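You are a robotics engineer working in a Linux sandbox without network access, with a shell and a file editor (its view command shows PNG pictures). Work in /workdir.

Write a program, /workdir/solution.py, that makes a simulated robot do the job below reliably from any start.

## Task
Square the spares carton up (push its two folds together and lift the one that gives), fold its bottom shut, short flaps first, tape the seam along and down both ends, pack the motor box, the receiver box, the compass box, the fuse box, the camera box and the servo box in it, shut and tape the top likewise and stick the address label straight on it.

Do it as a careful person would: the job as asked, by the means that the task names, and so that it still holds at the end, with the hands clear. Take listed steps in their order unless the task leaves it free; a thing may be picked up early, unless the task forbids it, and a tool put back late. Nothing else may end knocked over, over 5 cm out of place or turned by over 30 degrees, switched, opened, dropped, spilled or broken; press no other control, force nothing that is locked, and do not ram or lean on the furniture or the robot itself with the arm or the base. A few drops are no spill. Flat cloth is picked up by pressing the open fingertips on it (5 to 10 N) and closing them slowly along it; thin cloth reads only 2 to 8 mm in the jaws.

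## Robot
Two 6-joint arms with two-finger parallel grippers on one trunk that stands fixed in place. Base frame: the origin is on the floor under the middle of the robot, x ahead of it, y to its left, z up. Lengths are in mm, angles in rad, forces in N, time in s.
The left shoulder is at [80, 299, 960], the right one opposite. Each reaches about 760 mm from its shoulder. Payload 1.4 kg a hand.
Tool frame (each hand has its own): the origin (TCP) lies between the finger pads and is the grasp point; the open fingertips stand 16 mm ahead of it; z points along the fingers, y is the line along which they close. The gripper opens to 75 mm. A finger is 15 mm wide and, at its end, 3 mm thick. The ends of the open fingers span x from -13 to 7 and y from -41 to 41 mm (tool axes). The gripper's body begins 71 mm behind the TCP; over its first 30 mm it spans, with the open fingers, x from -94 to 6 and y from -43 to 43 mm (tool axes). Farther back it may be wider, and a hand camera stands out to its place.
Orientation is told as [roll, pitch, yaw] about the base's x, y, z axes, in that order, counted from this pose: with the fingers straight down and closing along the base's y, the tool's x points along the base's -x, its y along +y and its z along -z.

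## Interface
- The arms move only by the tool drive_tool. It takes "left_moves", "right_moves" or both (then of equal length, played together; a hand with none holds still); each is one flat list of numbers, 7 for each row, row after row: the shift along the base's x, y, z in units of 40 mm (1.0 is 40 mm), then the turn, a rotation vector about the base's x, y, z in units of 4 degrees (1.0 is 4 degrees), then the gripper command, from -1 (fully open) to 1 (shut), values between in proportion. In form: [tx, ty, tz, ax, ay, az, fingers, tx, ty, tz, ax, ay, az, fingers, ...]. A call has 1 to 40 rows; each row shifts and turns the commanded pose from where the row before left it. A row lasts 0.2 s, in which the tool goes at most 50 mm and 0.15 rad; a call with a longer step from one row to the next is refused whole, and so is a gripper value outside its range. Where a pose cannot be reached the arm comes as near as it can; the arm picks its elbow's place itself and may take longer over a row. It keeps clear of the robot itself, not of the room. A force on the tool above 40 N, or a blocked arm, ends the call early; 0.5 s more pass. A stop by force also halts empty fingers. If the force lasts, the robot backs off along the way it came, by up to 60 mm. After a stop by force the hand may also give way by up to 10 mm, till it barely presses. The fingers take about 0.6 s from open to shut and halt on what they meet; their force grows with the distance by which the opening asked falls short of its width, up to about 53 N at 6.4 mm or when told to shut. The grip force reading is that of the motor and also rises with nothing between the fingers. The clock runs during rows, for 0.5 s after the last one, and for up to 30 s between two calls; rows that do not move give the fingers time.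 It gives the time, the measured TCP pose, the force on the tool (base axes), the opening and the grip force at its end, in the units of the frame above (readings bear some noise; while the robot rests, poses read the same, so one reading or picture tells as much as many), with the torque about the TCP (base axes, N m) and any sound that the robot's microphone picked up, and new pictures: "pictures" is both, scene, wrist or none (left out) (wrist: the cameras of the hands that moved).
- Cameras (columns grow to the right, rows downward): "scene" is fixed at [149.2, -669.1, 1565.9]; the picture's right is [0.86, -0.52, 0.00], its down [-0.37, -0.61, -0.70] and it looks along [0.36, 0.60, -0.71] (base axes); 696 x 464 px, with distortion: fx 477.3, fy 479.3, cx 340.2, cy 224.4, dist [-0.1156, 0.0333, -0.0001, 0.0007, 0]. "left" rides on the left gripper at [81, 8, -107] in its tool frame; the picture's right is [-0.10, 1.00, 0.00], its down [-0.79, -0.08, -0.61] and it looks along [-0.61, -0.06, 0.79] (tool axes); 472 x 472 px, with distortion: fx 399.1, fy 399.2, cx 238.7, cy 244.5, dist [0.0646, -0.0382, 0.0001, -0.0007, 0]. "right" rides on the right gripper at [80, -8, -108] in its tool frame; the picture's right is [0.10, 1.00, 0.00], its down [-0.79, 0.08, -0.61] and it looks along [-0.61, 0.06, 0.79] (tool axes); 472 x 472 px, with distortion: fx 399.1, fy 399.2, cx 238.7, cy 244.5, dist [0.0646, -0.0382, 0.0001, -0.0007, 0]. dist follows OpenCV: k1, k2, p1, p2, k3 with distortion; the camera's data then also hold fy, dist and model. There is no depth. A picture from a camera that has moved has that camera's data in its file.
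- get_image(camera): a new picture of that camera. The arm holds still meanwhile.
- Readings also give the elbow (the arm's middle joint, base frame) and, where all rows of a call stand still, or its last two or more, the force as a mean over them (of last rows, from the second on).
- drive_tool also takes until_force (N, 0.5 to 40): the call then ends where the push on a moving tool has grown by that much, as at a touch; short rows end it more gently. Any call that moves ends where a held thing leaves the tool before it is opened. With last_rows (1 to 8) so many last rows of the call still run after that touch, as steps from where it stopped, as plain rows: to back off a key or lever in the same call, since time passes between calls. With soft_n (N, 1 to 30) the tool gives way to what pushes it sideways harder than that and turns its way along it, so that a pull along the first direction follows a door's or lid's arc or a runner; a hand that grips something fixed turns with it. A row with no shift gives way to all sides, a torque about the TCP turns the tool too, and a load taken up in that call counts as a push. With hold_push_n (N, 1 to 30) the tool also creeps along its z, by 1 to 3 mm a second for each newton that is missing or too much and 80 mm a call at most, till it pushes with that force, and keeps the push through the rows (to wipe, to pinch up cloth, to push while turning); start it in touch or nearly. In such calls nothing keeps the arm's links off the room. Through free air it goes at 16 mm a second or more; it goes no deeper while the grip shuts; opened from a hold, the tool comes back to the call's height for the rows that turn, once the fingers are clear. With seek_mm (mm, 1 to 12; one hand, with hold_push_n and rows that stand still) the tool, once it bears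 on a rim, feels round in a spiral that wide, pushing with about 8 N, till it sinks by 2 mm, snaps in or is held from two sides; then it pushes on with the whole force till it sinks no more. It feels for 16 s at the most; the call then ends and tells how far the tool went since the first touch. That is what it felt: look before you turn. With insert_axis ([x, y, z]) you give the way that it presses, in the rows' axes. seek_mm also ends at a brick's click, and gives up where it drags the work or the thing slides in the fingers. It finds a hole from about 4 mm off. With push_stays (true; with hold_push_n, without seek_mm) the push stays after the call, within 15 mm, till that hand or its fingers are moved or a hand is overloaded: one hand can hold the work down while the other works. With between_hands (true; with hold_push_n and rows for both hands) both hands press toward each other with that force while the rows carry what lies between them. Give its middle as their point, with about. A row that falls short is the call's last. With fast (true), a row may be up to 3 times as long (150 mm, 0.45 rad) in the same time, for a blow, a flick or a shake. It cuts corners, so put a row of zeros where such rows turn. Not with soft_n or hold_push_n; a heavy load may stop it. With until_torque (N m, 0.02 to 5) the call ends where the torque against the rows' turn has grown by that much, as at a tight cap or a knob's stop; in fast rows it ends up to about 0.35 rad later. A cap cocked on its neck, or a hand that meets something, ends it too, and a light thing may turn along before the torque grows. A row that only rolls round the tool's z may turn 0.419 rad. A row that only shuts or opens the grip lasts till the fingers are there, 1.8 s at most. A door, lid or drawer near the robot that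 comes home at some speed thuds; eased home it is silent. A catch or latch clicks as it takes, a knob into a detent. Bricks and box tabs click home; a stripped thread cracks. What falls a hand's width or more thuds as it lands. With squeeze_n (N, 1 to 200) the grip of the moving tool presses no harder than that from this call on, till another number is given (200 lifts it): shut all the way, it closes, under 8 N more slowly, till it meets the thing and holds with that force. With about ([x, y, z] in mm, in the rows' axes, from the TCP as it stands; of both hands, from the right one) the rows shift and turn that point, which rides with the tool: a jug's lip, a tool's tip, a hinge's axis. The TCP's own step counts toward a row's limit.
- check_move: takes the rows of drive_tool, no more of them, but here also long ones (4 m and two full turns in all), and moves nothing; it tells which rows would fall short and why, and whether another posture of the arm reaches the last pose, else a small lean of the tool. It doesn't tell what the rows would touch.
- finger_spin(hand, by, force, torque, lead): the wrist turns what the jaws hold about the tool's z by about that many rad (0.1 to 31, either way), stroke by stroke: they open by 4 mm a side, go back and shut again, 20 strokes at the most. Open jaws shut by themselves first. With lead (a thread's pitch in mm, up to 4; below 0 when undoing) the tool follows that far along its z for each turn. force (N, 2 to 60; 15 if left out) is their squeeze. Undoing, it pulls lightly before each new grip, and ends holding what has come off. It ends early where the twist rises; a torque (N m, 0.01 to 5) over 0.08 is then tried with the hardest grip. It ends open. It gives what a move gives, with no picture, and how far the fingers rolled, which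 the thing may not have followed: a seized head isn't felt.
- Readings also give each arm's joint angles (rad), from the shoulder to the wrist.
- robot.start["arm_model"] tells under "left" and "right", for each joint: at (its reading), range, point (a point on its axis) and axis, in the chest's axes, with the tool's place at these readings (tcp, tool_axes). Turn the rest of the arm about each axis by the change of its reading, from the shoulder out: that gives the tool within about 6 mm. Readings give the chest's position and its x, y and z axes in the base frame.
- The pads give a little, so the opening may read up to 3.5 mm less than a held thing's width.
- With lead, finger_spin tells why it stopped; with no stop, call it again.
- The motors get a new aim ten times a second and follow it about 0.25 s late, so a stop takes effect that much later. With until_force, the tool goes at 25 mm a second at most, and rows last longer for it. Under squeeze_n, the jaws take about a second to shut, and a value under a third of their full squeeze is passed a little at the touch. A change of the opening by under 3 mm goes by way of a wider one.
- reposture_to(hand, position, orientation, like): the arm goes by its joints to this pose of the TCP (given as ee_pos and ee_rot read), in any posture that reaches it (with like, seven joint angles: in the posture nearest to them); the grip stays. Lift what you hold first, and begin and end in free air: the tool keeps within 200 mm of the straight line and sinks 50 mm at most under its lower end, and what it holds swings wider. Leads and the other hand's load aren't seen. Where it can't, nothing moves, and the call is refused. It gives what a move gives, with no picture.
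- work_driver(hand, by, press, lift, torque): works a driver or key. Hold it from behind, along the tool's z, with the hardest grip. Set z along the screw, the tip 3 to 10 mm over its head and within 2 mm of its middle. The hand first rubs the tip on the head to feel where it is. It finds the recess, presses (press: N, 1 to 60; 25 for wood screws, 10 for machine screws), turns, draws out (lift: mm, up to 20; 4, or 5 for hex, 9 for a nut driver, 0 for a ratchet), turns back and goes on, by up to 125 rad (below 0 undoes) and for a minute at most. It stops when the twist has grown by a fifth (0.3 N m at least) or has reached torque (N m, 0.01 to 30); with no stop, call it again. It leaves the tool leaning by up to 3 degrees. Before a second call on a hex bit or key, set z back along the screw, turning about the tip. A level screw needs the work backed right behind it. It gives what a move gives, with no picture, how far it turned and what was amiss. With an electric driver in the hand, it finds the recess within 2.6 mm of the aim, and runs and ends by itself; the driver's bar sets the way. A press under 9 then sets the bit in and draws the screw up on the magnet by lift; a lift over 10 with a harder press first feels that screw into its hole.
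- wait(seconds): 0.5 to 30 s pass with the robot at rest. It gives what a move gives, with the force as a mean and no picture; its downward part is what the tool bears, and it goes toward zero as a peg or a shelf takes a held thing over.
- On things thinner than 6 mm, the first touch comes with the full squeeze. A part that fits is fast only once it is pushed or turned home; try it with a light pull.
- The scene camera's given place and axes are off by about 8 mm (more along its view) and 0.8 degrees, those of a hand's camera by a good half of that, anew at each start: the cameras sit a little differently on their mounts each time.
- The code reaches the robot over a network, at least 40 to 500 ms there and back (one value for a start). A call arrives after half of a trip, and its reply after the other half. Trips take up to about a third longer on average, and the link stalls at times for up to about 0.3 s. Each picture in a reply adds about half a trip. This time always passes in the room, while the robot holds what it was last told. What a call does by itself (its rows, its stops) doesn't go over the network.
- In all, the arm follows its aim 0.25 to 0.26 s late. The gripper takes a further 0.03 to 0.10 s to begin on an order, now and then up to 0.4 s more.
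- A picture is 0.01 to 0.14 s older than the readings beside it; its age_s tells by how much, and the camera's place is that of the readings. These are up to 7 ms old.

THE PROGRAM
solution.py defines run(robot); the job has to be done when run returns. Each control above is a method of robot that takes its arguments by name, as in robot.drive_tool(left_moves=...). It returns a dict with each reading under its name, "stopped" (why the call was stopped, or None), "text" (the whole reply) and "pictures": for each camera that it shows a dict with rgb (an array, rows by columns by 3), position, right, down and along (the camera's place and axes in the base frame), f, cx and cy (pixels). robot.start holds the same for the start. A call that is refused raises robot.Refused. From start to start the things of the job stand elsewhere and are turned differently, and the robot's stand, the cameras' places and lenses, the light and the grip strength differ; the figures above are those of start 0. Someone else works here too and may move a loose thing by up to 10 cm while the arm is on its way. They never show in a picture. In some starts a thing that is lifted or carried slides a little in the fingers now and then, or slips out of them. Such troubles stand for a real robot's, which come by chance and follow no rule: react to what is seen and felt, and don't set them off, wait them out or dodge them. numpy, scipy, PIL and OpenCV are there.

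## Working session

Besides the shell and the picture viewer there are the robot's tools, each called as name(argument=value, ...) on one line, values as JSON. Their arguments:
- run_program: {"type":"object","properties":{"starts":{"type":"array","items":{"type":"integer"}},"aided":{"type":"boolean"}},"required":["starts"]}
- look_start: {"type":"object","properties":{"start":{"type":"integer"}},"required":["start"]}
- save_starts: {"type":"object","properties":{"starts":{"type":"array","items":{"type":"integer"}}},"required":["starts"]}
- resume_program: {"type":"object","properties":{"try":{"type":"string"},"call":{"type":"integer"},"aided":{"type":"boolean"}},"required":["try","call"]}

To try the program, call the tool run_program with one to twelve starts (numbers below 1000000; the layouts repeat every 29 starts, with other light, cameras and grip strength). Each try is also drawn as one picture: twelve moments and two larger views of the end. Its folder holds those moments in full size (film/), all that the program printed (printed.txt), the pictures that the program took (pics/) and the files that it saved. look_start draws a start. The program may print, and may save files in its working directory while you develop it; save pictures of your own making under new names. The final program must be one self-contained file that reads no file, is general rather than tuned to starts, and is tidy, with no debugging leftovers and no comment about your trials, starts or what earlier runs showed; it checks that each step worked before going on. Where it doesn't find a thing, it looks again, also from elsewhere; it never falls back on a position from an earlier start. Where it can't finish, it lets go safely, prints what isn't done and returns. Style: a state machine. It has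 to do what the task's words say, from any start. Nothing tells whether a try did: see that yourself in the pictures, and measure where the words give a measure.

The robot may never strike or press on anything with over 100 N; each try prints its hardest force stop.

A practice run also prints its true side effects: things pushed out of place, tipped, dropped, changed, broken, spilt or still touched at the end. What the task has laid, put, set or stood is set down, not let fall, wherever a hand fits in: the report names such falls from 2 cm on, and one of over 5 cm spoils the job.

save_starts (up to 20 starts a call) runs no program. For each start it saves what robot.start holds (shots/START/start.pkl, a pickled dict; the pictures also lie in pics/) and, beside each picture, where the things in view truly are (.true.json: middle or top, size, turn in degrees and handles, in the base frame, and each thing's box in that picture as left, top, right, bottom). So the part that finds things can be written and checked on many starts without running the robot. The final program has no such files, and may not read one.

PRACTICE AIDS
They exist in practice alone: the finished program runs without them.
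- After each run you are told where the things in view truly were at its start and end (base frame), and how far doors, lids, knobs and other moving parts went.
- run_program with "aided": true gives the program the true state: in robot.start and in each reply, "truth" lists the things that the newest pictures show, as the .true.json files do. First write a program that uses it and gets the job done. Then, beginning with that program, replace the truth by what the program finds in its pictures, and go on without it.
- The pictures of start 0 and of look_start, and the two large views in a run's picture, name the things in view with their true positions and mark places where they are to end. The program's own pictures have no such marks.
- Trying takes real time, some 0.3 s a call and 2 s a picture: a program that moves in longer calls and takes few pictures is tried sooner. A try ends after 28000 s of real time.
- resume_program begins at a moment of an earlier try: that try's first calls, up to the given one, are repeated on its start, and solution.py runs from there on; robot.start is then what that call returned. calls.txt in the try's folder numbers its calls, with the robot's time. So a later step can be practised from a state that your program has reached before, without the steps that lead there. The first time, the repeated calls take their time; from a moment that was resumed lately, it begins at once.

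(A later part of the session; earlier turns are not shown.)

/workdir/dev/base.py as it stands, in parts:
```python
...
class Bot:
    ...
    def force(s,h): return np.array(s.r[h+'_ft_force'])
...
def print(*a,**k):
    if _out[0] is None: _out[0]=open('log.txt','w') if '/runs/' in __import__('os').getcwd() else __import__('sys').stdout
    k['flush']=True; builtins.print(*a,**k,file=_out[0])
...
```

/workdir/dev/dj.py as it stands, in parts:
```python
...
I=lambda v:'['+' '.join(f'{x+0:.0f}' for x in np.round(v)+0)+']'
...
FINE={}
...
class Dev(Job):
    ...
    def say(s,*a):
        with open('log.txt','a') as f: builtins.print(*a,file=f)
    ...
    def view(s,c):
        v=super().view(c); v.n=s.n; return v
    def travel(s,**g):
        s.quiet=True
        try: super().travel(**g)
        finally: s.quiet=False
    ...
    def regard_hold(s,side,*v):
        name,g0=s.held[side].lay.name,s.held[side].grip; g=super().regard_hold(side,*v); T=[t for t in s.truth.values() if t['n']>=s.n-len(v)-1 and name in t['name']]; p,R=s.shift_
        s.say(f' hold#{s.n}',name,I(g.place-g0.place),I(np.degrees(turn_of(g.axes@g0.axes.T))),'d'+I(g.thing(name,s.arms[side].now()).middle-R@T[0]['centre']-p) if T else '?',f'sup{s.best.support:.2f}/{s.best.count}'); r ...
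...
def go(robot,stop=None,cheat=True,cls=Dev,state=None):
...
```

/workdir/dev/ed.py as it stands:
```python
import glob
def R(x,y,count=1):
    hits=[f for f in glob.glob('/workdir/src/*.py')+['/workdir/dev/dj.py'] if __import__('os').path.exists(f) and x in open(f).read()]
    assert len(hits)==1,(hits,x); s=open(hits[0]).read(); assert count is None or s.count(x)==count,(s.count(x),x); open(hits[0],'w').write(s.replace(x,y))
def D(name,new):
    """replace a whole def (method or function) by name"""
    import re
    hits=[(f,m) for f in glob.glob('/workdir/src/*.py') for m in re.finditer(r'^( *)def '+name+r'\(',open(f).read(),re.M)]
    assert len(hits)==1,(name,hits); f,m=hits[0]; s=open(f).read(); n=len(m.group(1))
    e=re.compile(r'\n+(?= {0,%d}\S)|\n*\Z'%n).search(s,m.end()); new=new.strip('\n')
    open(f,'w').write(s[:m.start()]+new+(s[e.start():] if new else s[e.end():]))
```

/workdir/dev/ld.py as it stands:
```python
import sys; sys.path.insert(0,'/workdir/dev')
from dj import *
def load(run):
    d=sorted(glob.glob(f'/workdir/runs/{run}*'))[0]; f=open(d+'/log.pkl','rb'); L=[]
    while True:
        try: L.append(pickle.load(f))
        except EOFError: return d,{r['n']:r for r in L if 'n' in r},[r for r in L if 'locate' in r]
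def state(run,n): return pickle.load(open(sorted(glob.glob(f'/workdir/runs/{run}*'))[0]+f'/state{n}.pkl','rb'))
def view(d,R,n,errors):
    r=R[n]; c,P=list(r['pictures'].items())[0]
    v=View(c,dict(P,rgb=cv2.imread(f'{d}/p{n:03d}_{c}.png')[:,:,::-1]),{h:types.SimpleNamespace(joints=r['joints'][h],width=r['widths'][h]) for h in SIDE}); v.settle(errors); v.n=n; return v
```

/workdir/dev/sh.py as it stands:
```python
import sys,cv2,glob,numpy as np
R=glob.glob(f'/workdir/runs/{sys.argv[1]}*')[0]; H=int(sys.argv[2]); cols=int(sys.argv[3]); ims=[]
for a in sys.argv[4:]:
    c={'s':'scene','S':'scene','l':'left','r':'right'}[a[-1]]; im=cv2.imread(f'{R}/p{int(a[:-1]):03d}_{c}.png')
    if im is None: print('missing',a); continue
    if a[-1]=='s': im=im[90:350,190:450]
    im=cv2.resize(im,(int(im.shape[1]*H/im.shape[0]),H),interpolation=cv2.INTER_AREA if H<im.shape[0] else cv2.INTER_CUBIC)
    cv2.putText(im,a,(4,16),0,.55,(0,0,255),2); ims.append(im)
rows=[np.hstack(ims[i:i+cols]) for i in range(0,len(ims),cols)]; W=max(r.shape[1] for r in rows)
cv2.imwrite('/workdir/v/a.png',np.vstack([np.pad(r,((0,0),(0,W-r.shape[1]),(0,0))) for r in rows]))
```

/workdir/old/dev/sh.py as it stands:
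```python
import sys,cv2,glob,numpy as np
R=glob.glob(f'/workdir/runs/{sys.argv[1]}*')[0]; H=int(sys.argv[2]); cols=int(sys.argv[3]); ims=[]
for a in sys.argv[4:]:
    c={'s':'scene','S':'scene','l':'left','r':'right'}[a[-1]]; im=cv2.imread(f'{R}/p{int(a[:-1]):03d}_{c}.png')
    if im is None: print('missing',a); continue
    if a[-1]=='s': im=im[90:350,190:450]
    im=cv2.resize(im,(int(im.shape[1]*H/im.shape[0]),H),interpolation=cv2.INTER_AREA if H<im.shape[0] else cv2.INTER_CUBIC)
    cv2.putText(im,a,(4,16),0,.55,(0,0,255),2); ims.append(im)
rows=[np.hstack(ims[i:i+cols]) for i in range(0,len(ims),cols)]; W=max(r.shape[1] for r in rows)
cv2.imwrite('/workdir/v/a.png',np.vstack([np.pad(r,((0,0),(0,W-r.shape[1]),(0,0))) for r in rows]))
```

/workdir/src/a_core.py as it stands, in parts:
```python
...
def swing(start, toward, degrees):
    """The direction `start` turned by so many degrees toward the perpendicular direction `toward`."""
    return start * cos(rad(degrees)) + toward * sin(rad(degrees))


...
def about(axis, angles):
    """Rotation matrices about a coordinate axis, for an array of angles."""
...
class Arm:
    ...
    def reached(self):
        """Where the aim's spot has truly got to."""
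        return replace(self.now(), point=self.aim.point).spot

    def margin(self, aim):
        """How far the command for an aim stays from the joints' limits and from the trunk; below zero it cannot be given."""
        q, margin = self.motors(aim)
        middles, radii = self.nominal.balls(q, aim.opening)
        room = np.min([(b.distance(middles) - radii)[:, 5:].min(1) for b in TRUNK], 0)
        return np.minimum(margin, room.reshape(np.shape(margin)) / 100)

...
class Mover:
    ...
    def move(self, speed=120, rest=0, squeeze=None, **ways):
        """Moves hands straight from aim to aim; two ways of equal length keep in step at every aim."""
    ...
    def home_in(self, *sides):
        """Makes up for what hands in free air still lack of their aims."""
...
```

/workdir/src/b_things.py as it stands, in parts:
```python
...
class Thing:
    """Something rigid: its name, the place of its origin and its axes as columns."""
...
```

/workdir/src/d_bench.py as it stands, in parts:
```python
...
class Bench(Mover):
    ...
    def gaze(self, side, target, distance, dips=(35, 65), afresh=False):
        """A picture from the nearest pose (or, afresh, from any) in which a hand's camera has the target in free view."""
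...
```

```bash
cd /workdir && dev/ll 035_start4 185 201 190; dev/ll 034_start5 132 150 190 | grep -E "hold|heard"; dev/ll 043 498 514 190; dev/ll 043 553 568 190 | grep -E "hold|heard|!!"; python3 dev/sh.py 043 500 3 459s 460l 461r 478s 476l 477r; ls runs/043*/p47[4-9]* runs/043*/p46[0-2]*
```

```text
--- 035_start4
 #185 R[568 -404 923] e[4 -3 4] F[0 1 0] w22 lb=103 
 hold#186 gun [0 0 -11] [0 -8 0] d[0 -3 6] sup0.98/241
== tape_seam #187 t=360
 hold#191 gun [-3 1 8] [0 6 0] d[0 0 4] sup0.82/146
 #192 R[525 -141 871] e[1 0 0] F[3 0 1] w22 lb=103 
 #193 R[511 -128 872] e[-4 2 1] F[3 -4 0] w22 lb=103 
 #194 R[512 -126 918] e[-3 4 4] F[4 -4 0] w22 lb=103 !! heard: rip
 #195 R[458 -69 935] e[-4 1 -1] F[2 0 7] w22 lb=103 !! heard: rip, rip
 #196 L[426 73 920] e[1 2 -4] F[-1 1 18] lb=100 
 #197 R[363 45 936] e[-3 5 0] F[0 -1 5] w22 lb=98 !! heard: rip, rip, rip, rip
 #198 R[350 53 866] e[1 -7 -1] F[-3 4 2] w22 lb=97 !! heard: rip
 #199 R[351 54 866] e[2 -5 -1] F[-2 5 1] w22 lb=97 !! heard: snap
 #200 L[456 98 960] e[1 1 1] F[-2 0 -1] R[330 82 960] e[1 0 3] F[0 -2 -1] w22 lb=97 
== stow_gun #201 t=400
 hold#138 gun [-3 2 -2] [0 0 0] d[1 -1 4] sup1.00/175
 #143 R[517 -122 920] e[-1 4 7] F[2 -3 0] w22 lb=95 !! heard: rip
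 #144 R[462 -61 937] e[-4 3 2] F[2 -1 6] w22 lb=95 !! heard: rip, rip
 #146 R[370 55 937] e[-2 8 2] F[0 0 6] w22 !! heard: rip, rip, rip, rip
 #147 R[356 63 866] e[0 -3 0] F[-3 4 1] w22 !! heard: rip
 #148 R[357 65 867] e[1 -1 1] F[-2 4 0] w22 !! heard: snap
--- 043_start4
 hold#499 gun [-2 0 -6] [0 -6 0] d[0 -2 4] sup0.96/172
== tape_seam #500 t=967
 hold#504 gun [-2 1 4] [0 4 0] d[1 0 3] sup0.96/172
 #505 R[506 -147 796] e[-2 0 2] F[1 -1 1] w22 lt=95 rt=95 
 #506 R[509 -147 793] e[2 0 0] F[0 0 1] w22 lt=95 rt=95 
 #507 R[508 -147 791] e[0 0 -2] F[1 0 0] w22 lt=95 rt=95 
 #508 R[498 -133 794] e[-3 1 1] F[3 -5 0] w22 lt=95 rt=95 !! heard: rip
 #509 R[502 -130 843] e[2 5 8] F[3 -5 0] w22 lt=95 rt=95 !! heard: rip
 #510 R[455 -63 855] e[-4 2 -2] F[2 -1 6] w22 lt=95 rt=95 !! heard: rip, rip
 #511 L[448 86 840] e[-1 6 -5] F[1 0 18] lt=95 rt=95 
 #512 R[382 66 856] e[-4 6 -1] F[0 -3 5] w22 lt=95 rt=95 !! heard: rip, rip, rip, rip
 #513 R[378 79 861] e[5 -4 73] F[0 -1 -1] w22 lt=95 rt=95 !! right hand : row 7 (row 7: the arm would meet the other arm; short by 4.0 mm and 0.017 rad)
!! TROUBLE a move ended early: out of reach
 hold#554 gun [1 0 -9] [0 -7 0] d[0 -3 5] sup0.96/170
 hold#559 gun [-2 0 6] [0 7 0] d[0 -1 2] sup0.96/170
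 #563 R[503 -130 799] e[2 4 5] F[2 -3 1] w22 lt=95 !! heard: rip
 #564 R[479 -101 859] e[-21 33 24] F[-1 0 1] w22 lt=95 !! heard: rip
 #565 R[458 -65 856] e[-1 0 -1] F[2 0 5] w22 lt=95 !! heard: rip
 #567 R[383 65 856] e[-3 5 -1] F[0 -3 4] w22 lt=95 !! heard: rip, rip, rip, rip
 #568 R[381 81 869] e[8 -1 81] F[0 -1 1] w22 lt=95 !! right hand : row 8 (row 8: the arm would meet the other arm; short by 10.0 mm and 0.035 rad)
!! TROUBLE a move ended early: out of reach
missing 478s
missing 477r
runs/043_start4/p460_left.png
runs/043_start4/p461_right.png
runs/043_start4/p476_left.png
runs/043_start4/p478_right.png
runs/043_start4/p479_scene.png[ WARN:0@0.030] global loadsave.cpp:275 findDecoder imread_('/workdir/runs/043_start4/p478_scene.png'): can't open/read file: check file path/integrity
[ WARN:0@0.035] global loadsave.cpp:275 findDecoder imread_('/workdir/runs/043_start4/p477_right.png'): can't open/read file: check file path/integrity
```

```bash
cd /workdir && python3 dev/sh.py 043 472 3 448r 449s 460l 476l 478r 479s
```

```text
(no output)
```

View /workdir/v/a.png

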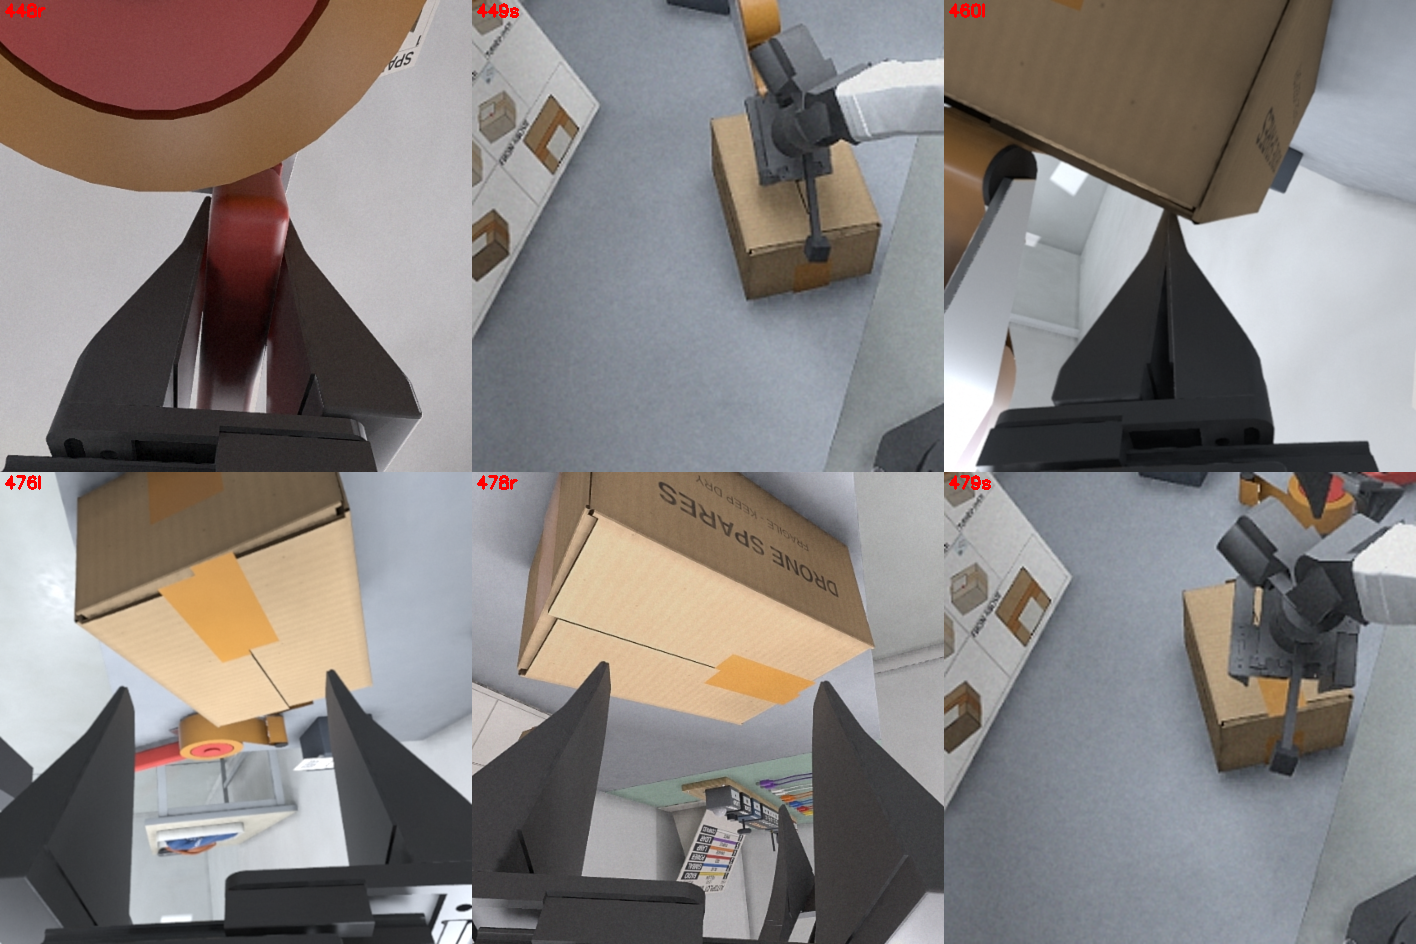

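```bash
cd /workdir && python3 - <<'EOF'
import sys; sys.path.insert(0,'/workdir/dev')
from ed import *
R("if not k or s.quiet: return","if not k or s.quiet or s.n<FINE.get('after',0) or FINE.get('side','left' if 'left' in rows[0] else 'right') not in rows[0]: return")
EOF
cat > solution.py <<'EOF'
import sys; sys.path.insert(0,'/workdir/dev')
from dj import *
FINE.update(tape_seam=3,after=454,side='right',pics=['left'])
Dev.limit=0
def run(robot): go(robot,cheat=False)
EOF
python3 dev/sh.py 043 400 4 531l 533r 534s 535s 2>/dev/null; ls runs/043*/p53*
```

```text
missing 535s
runs/043_start4/p531_left.png
runs/043_start4/p533_right.png
runs/043_start4/p534_scene.png
```

resume_program(try="043_start4", call=446, aided=true)

```text
start 4: the program ran to its end; ended at 907 s after 37 calls; force stops 0; side effects: spares carton front top is still touched; spares tape gun is still touched; picture: runs/044_start4/film.png
truly, at the start (base frame, mm): motor box middle [405.0, 237.0, 759.0], turned -95.0 degrees; spares carton inside top [538.0, 45.0, 823.0], turned -178.0 degrees; receiver box middle [427.0, 394.0, 752.0], turned -6.0 degrees; compass box middle [481.0, 303.0, 754.0], turned 159.0 degrees; fuse box middle [614.0, 260.0, 753.0], turned -144.0 degrees; camera box middle [655.0, 437.0, 758.0], turned 178.0 degrees; servo box middle [513.0, 436.0, 754.0], turned 140.0 degrees; address label middle [676.0, -459.0, 815.0], turned -89.0 degrees; spares carton back top flap middle [384.0, -97.0, 751.0], turned to 0.0 degrees (shut 90.0, open 0.0); spares carton back wall middle [381.0, -6.0, 751.0], turned to 178.0 degrees (shut 90.0, open 0.0); spares carton right bottom flap middle [347.0, 80.0, 745.0], turned to -0.0 degrees (shut 90.0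, open 0.0); spares carton back bottom flap middle [377.0, 85.0, 751.0], turned to 0.0 degrees (shut 90.0, open 0.0); spares carton front top flap middle [544.0, -91.0, 742.0], turned to 0.0 degrees (shut 90.0, open 0.0); spares carton left top flap middle [574.0, -86.0, 748.0], turned to 0.0 degrees (shut 90.0, open 0.0); red tape gun middle [502.0, -271.0, 769.0], turned 10.0 degrees; spares carton left wall middle [570.0, 2.0, 748.0], turned to 2.0 degrees (shut 90.0, open 0.0)
truly, at the end (base frame, mm): spares carton middle [503.0, 25.0, 792.0], turned -59.0 degrees; address label middle [676.0, -459.0, 815.0], turned -89.0 degrees; red tape gun middle [349.0, 123.0, 1004.0], turned -59.0 degrees; spares carton left top flap middle [399.0, 41.0, 836.0], turned to 95.0 degrees (shut 90.0, open 0.0); spares carton front top flap middle [468.0, 4.0, 843.0], turned to 90.4 degrees (shut 90.0, open 0.0); spares carton left wall middle [377.0, 75.0, 792.0], turned to 87.6 degrees (shut 90.0, open 0.0); spares carton back top flap middle [401.0, -44.0, 843.0], turned to 89.7 degrees (shut 90.0, open 0.0); carton leaflet middle [853.0, 74.0, 873.0], turned -88.0 degrees
truly, parts that move: spares carton back top flap turns from 90 (shut) to 0 (open) degrees: 0 at the start, -0.9 to 89.8 on the way, 89.7 at the end; spares carton back wall turns from 90 (shut) to 0 (open) degrees: 178 at the start, 92.4 to 178 on the way, 92.4 at the end; spares carton right bottom flap turns from 90 (shut) to 0 (open) degrees: -0 at the start, -0 to 92.2 on the way, 89.7 at the end; spares carton back bottom flap turns from 90 (shut) to 0 (open) degrees: 0 at the start, 0 to 90.2 on the way, 90 at the end; spares carton front top flap turns from 90 (shut) to 0 (open) degrees: 0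 at the start, 0 to 90.4 on the way, 90.4 at the end; spares carton left top flap turns from 90 (shut) to 0 (open) degrees: 0 at the start, -58.7 to 172 on the way, 95 at the end; spares carton left wall turns from 90 (shut) to 0 (open) degrees: 2 at the start, 2 to 87.6 on the way, 87.6 at the end; spares carton right top flap turns from 90 (shut) to 0 (open) degrees: -62.2 at the start, -62.2 to 172 on the way, 95.2 at the end
tape_seam: a move ended early: out of reach
```

```bash
cd /workdir && dev/ll 044 446 520 200 | sed 's/ w22.*rt=95//'
```

```text
--- 044_start4
== tape_seam #446 t=856
 hold#450 gun [-2 2 7] [0 6 0] d[2 -1 3] sup0.77/150
 #451 R[507 -147 794] e[1 0 1] F[0 0 2] 
 #452 R[497 -132 795] e[-2 2 2] F[2 -4 0] !! heard: rip
 #453 R[500 -127 847] e[1 8 12] F[3 -4 2] !! heard: rip
 #454 R[453 -61 857] e[-5 3 -1] F[1 0 6] !! heard: rip
 #455 L[453 85 840] e[4 5 -5] F[-1 1 16] lt=95 rt=95 
 #456 R[444 -45 856] e[-6 5 -1] F[0 0 7] !! heard: rip
 #458 R[437 -32 857] e[-5 4 -1] F[2 0 6] w22 lt=95 !! heard: rip
 #460 R[428 -18 856] e[-6 4 -1] F[0 0 6] w22 lt=95 !! heard: rip
 #462 R[419 -2 857] e[-7 5 0] F[-2 -2 4] w22 lt=95 !! heard: rip
 #464 R[411 11 857] e[-7 5 -1] F[0 -2 4] w22 lt=95 !! heard: rip
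 #466 R[406 25 856] e[-5 7 -1] F[0 0 5] w22 lt=95 
 #468 R[398 41 856] e[-5 9 -1] F[0 0 6] w22 lt=95 !! heard: rip
 #470 R[391 54 856] e[-5 10 -2] F[1 -1 5] w22 lt=95 !! heard: rip
 #472 R[384 65 856] e[-4 8 -2] F[-1 -1 6] w22 lt=95 !! heard: rip
 #474 R[381 72 855] e[-5 11 -2] F[1 -1 5] w22 lt=95 
 #476 R[379 75 858] e[-7 14 1] F[-1 -1 0] w22 lt=95 
 #478 R[379 81 860] e[-3 15 2] F[0 -1 1] w22 lt=95 
 #480 R[378 85 861] e[1 10 3] F[0 -3 0] w22 lt=95 !! right hand : row 2 (row 2: the arm would meet the other arm; short by 9.0 mm and 0.035 rad)
!! TROUBLE a move ended early: out of reach
== end #483 t=906
```

```bash
cd /workdir && grep -l "rip" runs/0[0-2]*/*.txt | xargs grep -c -E "heard.*(rip|snap)" | grep -v ":0"; for f in $(grep -l -E "heard.*(rip|snap)" runs/0[0-2]*/log.txt runs/0[0-2]*/printed.txt 2>/dev/null | head -3); do echo $f; grep -E -B1 "heard.*(rip|snap)" $f | cut -c1-170 | head -24; done; python3 - <<'EOF'
import sys; sys.path.insert(0,'/workdir/dev')
from ld import *
d,R,L=load('043')
print(R[457]['text'][-400:]); print([k for k in R[457]])
EOF
```

```text
runs/023_start0/log.txt:3
runs/024_start0/log.txt:7
runs/023_start0/log.txt
  .. #95 right gap -1 row 6/9 load 56
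#95 t=182 R[457 -107 883] e[-2 6 6] r2 F[0 -4 1] w22 | bb=90 fb=90 ft=-4 lb=90 rb=90 th=91 heard: rip 
--
  .. #98 right gap -1 row 2/3 load 56
#98 t=185 R[454 -107 916] e[-5 6 -1] r1 F[1 -4 0] w22 | bb=90 fb=90 ft=-3 lb=90 rb=90 th=91 heard: rip 
--
  .. #101 right gap -1 row 0/5 load 56
#101 t=187 R[424 -122 889] e[-32 -24 -48] r9 F[0 -1 1] w22 | bb=90 fb=90 ft=-3 lb=90 rb=90 th=91 heard: snap 
runs/024_start0/log.txt
  .. #107 right gap 0 row 1/7 load 56
#107 t=191 R[451 -79 945] e[-1 10 9] r2 F[0 0 6] w22 | bb=90 fb=90 ft=-3 lb=90 rb=90 th=91 heard: rip 
--
  .. #110 right gap 0 row 2/3 load 56
#110 t=192 R[449 -59 946] e[3 5 10] r2 F[2 -1 8] w22 | bb=90 fb=90 ft=-3 lb=90 rb=90 th=91 heard: rip 
  .. #111 right gap 0 row 0/3 load 56
#111 t=193 R[443 -36 946] e[4 5 10] r2 F[0 -2 8] w22 | bb=90 fb=90 ft=-3 lb=90 rb=90 th=91 heard: rip 
--
  .. #119 right gap 0 row 0/6 load 56
#119 t=202 R[423 5 947] e[2 9 10] r2 F[0 -2 6] w22 | bb=90 fb=90 lb=90 rb=90 th=91 heard: rip 
  .. #120 right gap 0 row 0/6 load 56
#120 t=204 R[414 45 948] e[2 11 11] r3 F[0 -1 6] w22 | bb=90 fb=90 lb=90 rb=90 th=91 heard: rip, rip 
  .. #121 right gap 1 row 0/7 load 56
#121 t=206 R[403 86 948] e[2 12 11] r3 F[-1 -2 5] w22 | bb=90 fb=90 lb=90 rb=90 th=91 heard: rip 
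  .. #122 right gap 1 row 0/5 load 56
#122 t=208 R[389 123 944] e[-3 20 7] r4 F[-1 -1 2] w22 | bb=90 fb=90 lb=90 rb=90 th=91 heard: rip 
runs/025_start0/log.txt
   carton [427 2 872] u [ 0.33 -0.94  0.  ] v [ 0. -0. -1.] th 91
#136 t=217 R[376 151 890] e[1 5 7] r2 F[-2 -1 -0] w22 | bb=90 fb=90 lb=90 rb=90 th=91 heard: snap 
_force: [-1.1, -2.3, -0.3]
right_torque: [-0.15, -0.13, 0.03]
right_width: 21.9
right_grip_force: 50.8
right_joint angles: [1.203, 0.323, 0.0, 1.878, -0.38, 2.327, -0.367]
right_elbow: [97.0, -203.0, 1209.8]
right joints allow a turn about the tool's z of: [2.443, -1.745]
chest position: [-0.1, 0.0, 959.9]
chest axes: [[1.0, 0.0, 0.0002], [0.0, 1.0, 0.0], [-0.0002, 0.0, 1.0]]
heard: snap, rip, rip
['stopped', 'text', 'clock', 'left_ee_pos', 'left_ee_rot', 'left_ft_force', 'left_torque', 'left_width', 'left_grip_force', 'left_joint angles', 'left_elbow', 'right_ee_pos', 'right_ee_rot', 'right_ft_force', 'right_torque', 'right_width', 'right_grip_force', 'right_joint angles', 'right_elbow', "right joints allow a turn about the tool's z of", 'chest position', 'chest axes', 'heard', 'truth', 'n', 'joints', 'widths', 'pictures']
```

```bash
cd /workdir && grep -E "^#(9[2-9]|10[0-4]) " runs/023_start0/log.txt | sed 's/|.*th=91//' ; echo; grep -E "^#(9[8-9]|10[0-9]|11[01]) " runs/024_start0/log.txt | sed 's/|.*th=91//'; grep -n -E "roll|def " dev/t9.py dev/t10.py dev/t11.py dev/gun.py 2>/dev/null | cut -c1-200 | head -30
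```

```text
#92 t=180 R[469 -143 878] e[2 -2 2] r1 F[-1 0 -1] w22   
#93 pic scene 
#94 pic right 
#95 t=182 R[457 -107 883] e[-2 6 6] r2 F[0 -4 1] w22  heard: rip 
#96 pic scene 
#97 t=184 R[455 -108 895] e[-5 5 -1] r1 F[1 -4 -1] w22   
#98 t=185 R[454 -107 916] e[-5 6 -1] r1 F[1 -4 0] w22  heard: rip 
#99 pic scene 
#100 pic left 
#101 t=187 R[424 -122 889] e[-32 -24 -48] r9 F[0 -1 1] w22  heard: snap 
#102 pic scene 
#103 pic left 
#104 t=188 R[426 -118 884] e[-23 -39 -52] r10 F[1 -2 1] w22   

#103 t=187 R[466 -111 950] e[6 3 7] r2 F[0 -0 -0] w22   
#104 pic scene 
#105 pic left 
#106 t=189 R[449 -79 954] e[-3 9 5] r2 F[2 -1 2] w22   
#107 t=191 R[451 -79 945] e[-1 10 9] r2 F[0 0 6] w22  heard: rip 
#108 pic scene 
#109 pic left 
#110 t=192 R[449 -59 946] e[3 5 10] r2 F[2 -1 8] w22  heard: rip 
#111 t=193 R[443 -36 946] e[4 5 10] r2 F[0 -2 8] w22  heard: rip 
dev/t9.py:6:def eye(q,x):
dev/t9.py:8:def px(q,x,P):
dev/t9.py:10:def info(q):
dev/t9.py:33:def cost(S):
dev/t10.py:4:def blank():
dev/t10.py:7:def seekall(S,views):
dev/t10.py:11:def doubt(k): return np.r_[FLATD,.3,[.3]*8] if k=='carton' else FLATD
dev/t10.py:12:def survey(run,verbose=True):
dev/t10.py:26:    def slits(C):
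dev/gun.py:4:    def __init__(s,b,o,d,th=20,gx=-178):
dev/gun.py:6:    def at(s,a,z,be,F=(0,0,0),t=0):
dev/gun.py:9:    def rep(s):
dev/gun.py:11:        print('      roller s,t,z',V(Gp@d,Gp@np.cross(Z,d),Gp[2]).round(0),'beta',round(deg(np.arctan2(-GR[2,0],-GR[:,0]@d)),1),'gz',V(GR[:,2]@d,GR[2,2]),'Fd,z',V(F@d,F[2]).round(1))
dev/gun.py:12:    def mv(s,*a,v=8,w=.06,**k):
dev/gun.py:14:def turn_gun(b,c,yaw,shift,by):
dev/gun.py:23:def take_gun(b,Gp,GR,th=20):
```

```bash
cd /workdir && cat > dev/x3.py <<'EOF'
from dj import *
class X3(Dev):
    def tape_seam(s):
        carton, grip = s.things['carton'], s.held['right'].grip
        top, seam, far = carton.lid()
        def roller(along, height, pitch, force=(0, 0), tilt=0):
            ahead = swing(-seam, -Z, pitch)
            gun = Thing('gun', top + along * seam + height * Z, np.column_stack([ahead, np.cross(ahead, far), -far])@about(1,rad(tilt)))
            return grip.on(gun, 0, force[0] * seam + force[1] * Z)
        def mv(*a):
            s.heard=''; aim=roller(*a)
            if s.right.margin(aim)<0: s.say('  skip',a); return
            s.move(speed=50,right=aim); p=s.right.reached()-top
            s.say(f'  #{s.n}',a,I([p@seam,p[2],p@far]),I([s.right.force@seam,s.right.force[2]+4.6]),s.heard.split('heard:')[-1] if 'heard' in s.heard else '')
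            return 'snap' in s.heard
        s.travel(right=roller(-165, -20, 108))
        grip = s.regard_hold('right', 'left'); s.quiet=True
        def start(up):
            mv(-140,25,108); mv(-140,-50,108); s.home_in('right'); mv(-126,-50,108); mv(-126,-50,108,(5,0))
            for h in up: mv(-126,h,108,(5,0))
            mv(-126,up[-1],108); mv(-126,22,108); mv(-100,24,110)
        s.say('span'); start([-40,-30,-20,-10])
        for h in (50,80,110,140,170,200):
            if mv(-100,h,100-h/10): break
            if h in(80,140): s.view('scene'); s.view('left')
        s.view('scene'); s.view('left')
        s.say('over'); start([-8,6]); mv(-100,14,110); mv(-100,14,110,(0,-6)); mv(-85,14,110,(0,-6)); s.view('left')
        for a,p in [(-75,116),(-65,120),(-55,124),(-45,128),(-45,133),(-45,138)]:
            if mv(a,14,p,(0,-6)): break
        s.view('left'); mv(-45,30,115); s.view('left')
EOF
cat > solution.py <<'EOF'
import sys; sys.path.insert(0,'/workdir/dev')
from x3 import *
Dev.limit=0
def run(robot): go(robot,cheat=False,cls=X3)
EOF
```

```text
(no output)
```

resume_program(try="043_start4", call=446, aided=true)

```text
start 4: the program ran to its end; ended at 929 s after 47 calls; force stops 0; side effects: spares carton back top is still touched; spares carton front top is still touched; spares tape gun is still touched; picture: runs/045_start4/film.png
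truly, at the start (base frame, mm): motor box middle [405.0, 237.0, 759.0], turned -95.0 degrees; spares carton inside top [538.0, 45.0, 823.0], turned -178.0 degrees; receiver box middle [427.0, 394.0, 752.0], turned -6.0 degrees; compass box middle [481.0, 303.0, 754.0], turned 159.0 degrees; fuse box middle [614.0, 260.0, 753.0], turned -144.0 degrees; camera box middle [655.0, 437.0, 758.0], turned 178.0 degrees; servo box middle [513.0, 436.0, 754.0], turned 140.0 degrees; address label middle [676.0, -459.0, 815.0], turned -89.0 degrees; spares carton back top flap middle [384.0, -97.0, 751.0], turned to 0.0 degrees (shut 90.0, open 0.0); spares carton back wall middle [381.0, -6.0, 751.0], turned to 178.0 degrees (shut 90.0, open 0.0); spares carton right bottom flap middle [347.0, 80.0, 745.0], turned to -0.0 degrees (shut 90.0, open 0.0); spares carton back bottom flap middle [377.0, 85.0, 751.0], turned to 0.0 degrees (shut 90.0, open 0.0); spares carton front top flap middle [544.0, -91.0, 742.0], turned to 0.0 degrees (shut 90.0, open 0.0); spares carton left top flap middle [574.0, -86.0, 748.0], turned to 0.0 degrees (shut 90.0, open 0.0); red tape gun middle [502.0, -271.0, 769.0], turned 10.0 degrees; spares carton left wall middle [570.0, 2.0, 748.0], turned to 2.0 degrees (shut 90.0, open 0.0)
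truly, at the end (base frame, mm): spares carton middle [503.0, 24.0, 792.0], turned -59.0 degrees; address label middle [676.0, -459.0, 815.0], turned -89.0 degrees; spares carton front top flap middle [468.0, 3.0, 843.0], turned to 90.4 degrees (shut 90.0, open 0.0); spares carton left top flap middle [399.0, 41.0, 836.0], turned to 95.0 degrees (shut 90.0, open 0.0); spares carton back top flap middle [401.0, -45.0, 843.0], turned to 89.6 degrees (shut 90.0, open 0.0); red tape gun middle [511.0, -153.0, 981.0], turned 123.0 degrees; spares carton right top flap middle [470.0, -82.0, 835.0], turned to 95.1 degrees (shut 90.0, open 0.0); spares carton left wall middle [377.0, 75.0, 792.0], turned to 87.6 degrees (shut 90.0, open 0.0); spares carton back wall middle [366.0, -66.0, 792.0], turned to 92.4 degrees (shut 90.0, open 0.0); spares carton right wall middle [492.0, -116.0, 792.0], turned to 87.6 degrees (shut 90.0, open 0.0); carton leaflet middle [853.0, 74.0, 873.0], turned -88.0 degrees; label feeder middle [702.0, -458.0, 777.0], turned -89.0 degrees
truly, parts that move: spares carton back top flap turns from 90 (shut) to 0 (open) degrees: 0 at the start, 0 to 89.6 on the way, 89.6 at the end; spares carton back wall turns from 90 (shut) to 0 (open) degrees: 178 at the start, 92.4 to 178 on the way, 92.4 at the end; spares carton right bottom flap turns from 90 (shut) to 0 (open) degrees: -0 at the start, -0 to -0 on the way, -0 at the end; spares carton back bottom flap turns from 90 (shut) to 0 (open) degrees: 0 at the start, 0 to 0 on the way, 0 at the end; spares carton front top flap turns from 90 (shut) to 0 (open) degrees: 0 at the start, 0 to 90.4 on the way, 90.4 at the end; spares carton left top flap turns from 90 (shut) to 0 (open) degrees: 0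 at the start, 0 to 95 on the way, 95 at the end; spares carton left wall turns from 90 (shut) to 0 (open) degrees: 2 at the start, 2 to 87.6 on the way, 87.6 at the end; spares carton right top flap turns from 90 (shut) to 0 (open) degrees: 95.2 at the start, 95.1 to 95.2 on the way, 95.1 at the end
```

```bash
cd /workdir && dev/ll 045 446 540 200 | sed 's/ w22.*rt=95//' | grep -v "R\["; ls runs/045*/p*.png | sed 's/.*\///' | xargs
```

```text
--- 045_start4
== tape_seam #446 t=856
 hold#450 gun [-1 2 7] [0 6 0] d[2 -1 3] sup0.78/148
span
 #451 (-140, 25, 108) [-140 28 2] [1 0] 
 #452 (-140, -50, 108) [-138 -47 2] [-1 1] 
 #455 (-126, -50, 108) [-127 -51 -1] [-3 0] 
 #456 (-126, -50, 108, (5, 0)) [-123 -51 -3] [-4 1] rip
 #457 (-126, -40, 108, (5, 0)) [-123 -40 -2] [-4 0] snap, rip
 #458 (-126, -30, 108, (5, 0)) [-123 -31 -2] [-3 0] rip
 #459 (-126, -20, 108, (5, 0)) [-123 -21 -1] [-4 -2] 
 #460 (-126, -10, 108, (5, 0)) [-122 -11 -2] [-4 -1] rip
 #461 (-126, -10, 108) [-131 -7 1] [-1 1] 
 #462 (-126, 22, 108) [-132 21 1] [0 0] 
 #463 (-100, 24, 110) [-101 22 0] [1 0] 
 #464 (-100, 50, 95.0) [-105 53 2] [0 -1] 
 #465 (-100, 80, 92.0) [-104 82 1] [-1 1] 
 #468 (-100, 110, 89.0) [-105 111 2] [0 -1] snap
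over
 #471 (-140, 25, 108) [-143 23 -2] [0 2] 
 #472 (-140, -50, 108) [-142 -51 -2] [0 1] 
 #474 (-126, -50, 108) [-128 -53 1] [1 0] 
 #475 (-126, -50, 108, (5, 0)) [-123 -51 0] [-4 0] rip
 #476 (-126, -8, 108, (5, 0)) [-122 -8 2] [-5 -1] snap, rip
 #477 (-126, 6, 108, (5, 0)) [-78 17 -13] [0 -1] rip
 #478 (-126, 6, 108) [-130 11 5] [0 1] 
 #479 (-126, 22, 108) [-130 23 3] [-1 0] 
 #480 (-100, 24, 110) [-100 22 1] [-1 0] 
 #481 (-100, 14, 110) [-100 15 4] [0 2] 
 #482 (-100, 14, 110, (0, -6)) [-102 13 3] [1 8] 
 #483 (-85, 14, 110, (0, -6)) [-91 13 5] [-1 7] 
 #485 (-75, 14, 116, (0, -6)) [-83 13 5] [-1 8] rip
 #486 (-65, 14, 120, (0, -6)) [-73 14 4] [0 6] 
 #487 (-55, 14, 124, (0, -6)) [-61 13 5] [-1 7] rip
 #488 (-45, 14, 128, (0, -6)) [-52 13 5] [0 7] rip
 #489 (-45, 14, 133, (0, -6)) [-51 13 5] [0 6] 
 #490 (-45, 14, 138, (0, -6)) [-52 12 5] [0 6] 
 #492 (-45, 30, 115) [-46 33 5] [-1 0] 
== end #493 t=929
p448_right.png p449_scene.png p450_left.png p466_scene.png p467_left.png p469_scene.png p470_left.png p484_left.png p491_left.png p493_left.png
```

```bash
cd /workdir && cat > dev/x3.py <<'EOF'
from dj import *
class X3(Dev):
    def tape_seam(s):
        carton, grip = s.things['carton'], s.held['right'].grip
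        top, seam, far = carton.lid(); off=0
        def roller(along, height, pitch, force=(0, 0), lat=0):
            ahead = swing(-seam, -Z, pitch)
            gun = Thing('gun', top + along * seam + height * Z+(off+lat)*far, np.column_stack([ahead, np.cross(ahead, far), -far]))
            return grip.on(gun, 0, force[0] * seam + force[1] * Z)
        out=[]
        def mv(*a):
            s.heard=''; aim=roller(*a)
            if s.right.margin(aim)<0: s.say('  skip',a); return
            s.move(speed=50,right=aim); p=s.right.reached()-top
            if len(a)>3 or 'heard' in s.heard: out.append(I([p@seam,p[2],p@far-off])+(s.heard.split('heard:')[-1].replace(' ','') if 'heard' in s.heard else ''))
            return 'snap' in s.heard
        def done(name):
            mv(-135,25,108); out.append('|')
            for h in (60,80,95,110,130,160):
                if mv(-125,h,100-h/10): break
            s.say(name,*out); out.clear()
        s.travel(right=roller(-165, -20, 108))
        grip = s.regard_hold('right', 'left'); s.quiet=True
        def near(h): mv(-140,25,108); mv(-140,h,108); s.home_in('right'); mv(-127,h,108)
        def land(h,a,lat=0): mv(-128,h,108); mv(-128,22,108); mv(a,24,108,(0,0),lat); mv(a,14,108,(0,0),lat); mv(a,14,108,(0,-6),lat)
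        P=(5,0); D=(0,-6)
        off=50; near(-62); mv(-126,-62,108,P); mv(-126,-62,108,P)
        for h in range(-58,-9,4): mv(-126,h,108,P)
        land(-10,-104)
        for a in range(-99,-50,5): mv(a,14,108,D)
        mv(-55,25,108); done('A')
        off=0; near(-42); mv(-126,-42,108,P)
        for h in range(-36,-9,6): mv(-126,h,108,P)
        land(-12,-104,10)
        for a in range(-96,-55,8): mv(a,14,108,D,10)
        for l in (6,3,0): mv(-56,14,108,D,l)
        mv(-55,25,108); done('C')
        off=-50; near(-50); mv(-126,-44,108,P)
        for h in range(-36,-9,6): mv(-126,h,108,P)
        land(-12,-75)
        for a in (-68,-60,-70,-80,-88,-95,-102): mv(a,14,108,D)
        mv(-100,25,108); done('D')
        s.put('right',s.gun_park)
        for k in range(2): s.gaze('right',top-113*seam-10*Z,200,(25,45),True)
EOF
```

```text
(no output)
```

resume_program(try="043_start4", call=446, aided=true)

```text
start 4: the program ran to its end; ended at 1039 s after 117 calls; force stops 0; side effects: spares carton back top is still touched; spares carton front top is still touched; picture: runs/046_start4/film.png
truly, at the start (base frame, mm): motor box middle [405.0, 237.0, 759.0], turned -95.0 degrees; spares carton inside top [538.0, 45.0, 823.0], turned -178.0 degrees; receiver box middle [427.0, 394.0, 752.0], turned -6.0 degrees; compass box middle [481.0, 303.0, 754.0], turned 159.0 degrees; fuse box middle [614.0, 260.0, 753.0], turned -144.0 degrees; camera box middle [655.0, 437.0, 758.0], turned 178.0 degrees; servo box middle [513.0, 436.0, 754.0], turned 140.0 degrees; address label middle [676.0, -459.0, 815.0], turned -89.0 degrees; spares carton back top flap middle [384.0, -97.0, 751.0], turned to 0.0 degrees (shut 90.0, open 0.0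); spares carton back wall middle [381.0, -6.0, 751.0], turned to 178.0 degrees (shut 90.0, open 0.0); spares carton right bottom flap middle [347.0, 80.0, 745.0], turned to -0.0 degrees (shut 90.0, open 0.0); spares carton back bottom flap middle [377.0, 85.0, 751.0], turned to 0.0 degrees (shut 90.0, open 0.0); spares carton front top flap middle [544.0, -91.0, 742.0], turned to 0.0 degrees (shut 90.0, open 0.0); spares carton left top flap middle [574.0, -86.0, 748.0], turned to 0.0 degrees (shut 90.0, open 0.0); red tape gun middle [502.0, -271.0, 769.0], turned 10.0 degrees; spares carton left wall middle [570.0, 2.0, 748.0], turned to 2.0 degrees (shut 90.0, open 0.0)
truly, at the end (base frame, mm): spares carton middle [502.0, 24.0, 792.0], turned -59.0 degrees; motor box middle [407.0, -37.0, 790.0], turned -56.0 degrees; address label middle [676.0, -459.0, 815.0], turned -89.0 degrees; spares carton front top flap middle [467.0, 3.0, 843.0], turned to 90.4 degrees (shut 90.0, open 0.0); spares carton left top flap middle [398.0, 41.0, 835.0], turned to 95.1 degrees (shut 90.0, open 0.0); spares carton back top flap middle [400.0, -45.0, 843.0], turned to 89.5 degrees (shut 90.0, open 0.0); spares carton right top flap middle [470.0, -83.0, 836.0], turned to 95.1 degrees (shut 90.0, open 0.0); spares carton left wall middle [376.0, 75.0, 792.0], turned to 87.6 degrees (shut 90.0, open 0.0); spares carton right wall middle [492.0, -117.0, 792.0], turned to 87.6 degrees (shut 90.0, open 0.0); spares carton back wall middle [366.0, -66.0, 792.0], turned to 92.4 degrees (shut 90.0, open 0.0); red tape gun middle [424.0, -435.0, 769.0], turned 36.0 degrees; label feeder middle [702.0, -458.0, 777.0], turned -89.0 degrees; carton leaflet middle [853.0, 74.0, 873.0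], turned -88.0 degrees
truly, parts that move: spares carton back top flap turns from 90 (shut) to 0 (open) degrees: 0 at the start, 0 to 89.6 on the way, 89.5 at the end; spares carton back wall turns from 90 (shut) to 0 (open) degrees: 178 at the start, 92.4 to 178 on the way, 92.4 at the end; spares carton right bottom flap turns from 90 (shut) to 0 (open) degrees: -0 at the start, -0 to -0 on the way, -0 at the end; spares carton back bottom flap turns from 90 (shut) to 0 (open) degrees: 0 at the start, 0 to 0 on the way, 0 at the end; spares carton front top flap turns from 90 (shut) to 0 (open) degrees: 0 at the start, 0 to 90.4 on the way, 90.4 at the end; spares carton left top flap turns from 90 (shut) to 0 (open) degrees: 0 at the start, 0 to 95.1 on the way, 95.1 at the end; spares carton left wall turns from 90 (shut) to 0 (open) degrees: 2 at the start, 2 to 87.6 on the way, 87.6 at the end; spares carton right top flap turns from 90 (shut) to 0 (open) degrees: 95.2 at the start, 95.1 to 95.2 on the way, 95.1 at the end
```

```bash
cd /workdir && grep -v "R\[" runs/046*/log.txt; python3 dev/sh.py 046 700 2 $(ls runs/046*/p*right.png | tail -2 | sed -E 's/.*p([0-9]+)_r.*/\1r/')
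```

```text
resumed /workdir/runs/043_start4/state446.npy 3.0
== tape_seam #446 t=856
 hold#450 gun [-1 0 7] [0 6 0] d[1 -1 3] sup0.80/147
A [-120 -62 -2] [-120 -62 -3] [-121 -59 -2] [-120 -55 -3] [-121 -48 -1] [-121 -46 -1] [-121 -42 -1] [-120 -37 -1] [-120 -33 -1] [-121 -28 -1] [-121 -25 -1] [-120 -21 -2] [-120 -17 -1] [-119 -12 -1] [-120 -9 -1] [-108 23 1] [-107 16 1] [-124 -34 -25] [-124 -35 -26] [-124 -32 -25] [-123 -33 -24] [-123 -33 -24] [-122 -33 -23] [-123 -33 -22] [-122 -35 -22] [-122 -34 -21] [-122 -35 -21] [-121 -34 -20] |
C [-123 -42 0]rip [-122 -38 1] [-123 -30 2]rip [-123 -24 2] [-123 -18 2] [-123 -12 2]rip [-104 26 14] [-103 17 14] [-104 14 13]rip [-100 14 12] [-92 14 13] [-84 14 13]rip [-77 14 13] [-70 13 14]rip [-61 14 14] [-62 14 11] [-61 14 7] [-61 14 4] | [-125 83 4]snap
D [-126 -42 1] [-126 -33 4] [-125 -27 3] [-125 -20 4] [-125 -13 4] [-125 -8 4] [-77 28 3] [-76 17 3] [-78 14 1] [-74 13 2] [-66 13 2] [-71 14 1] [-79 14 -2] [-84 13 -2] [-92 14 -3] [-98 14 -4] |
 hold#555 gun [2 1 -8] [0 -7 0] d[0 -2 5] sup0.92/145
== end #563 t=1038
```

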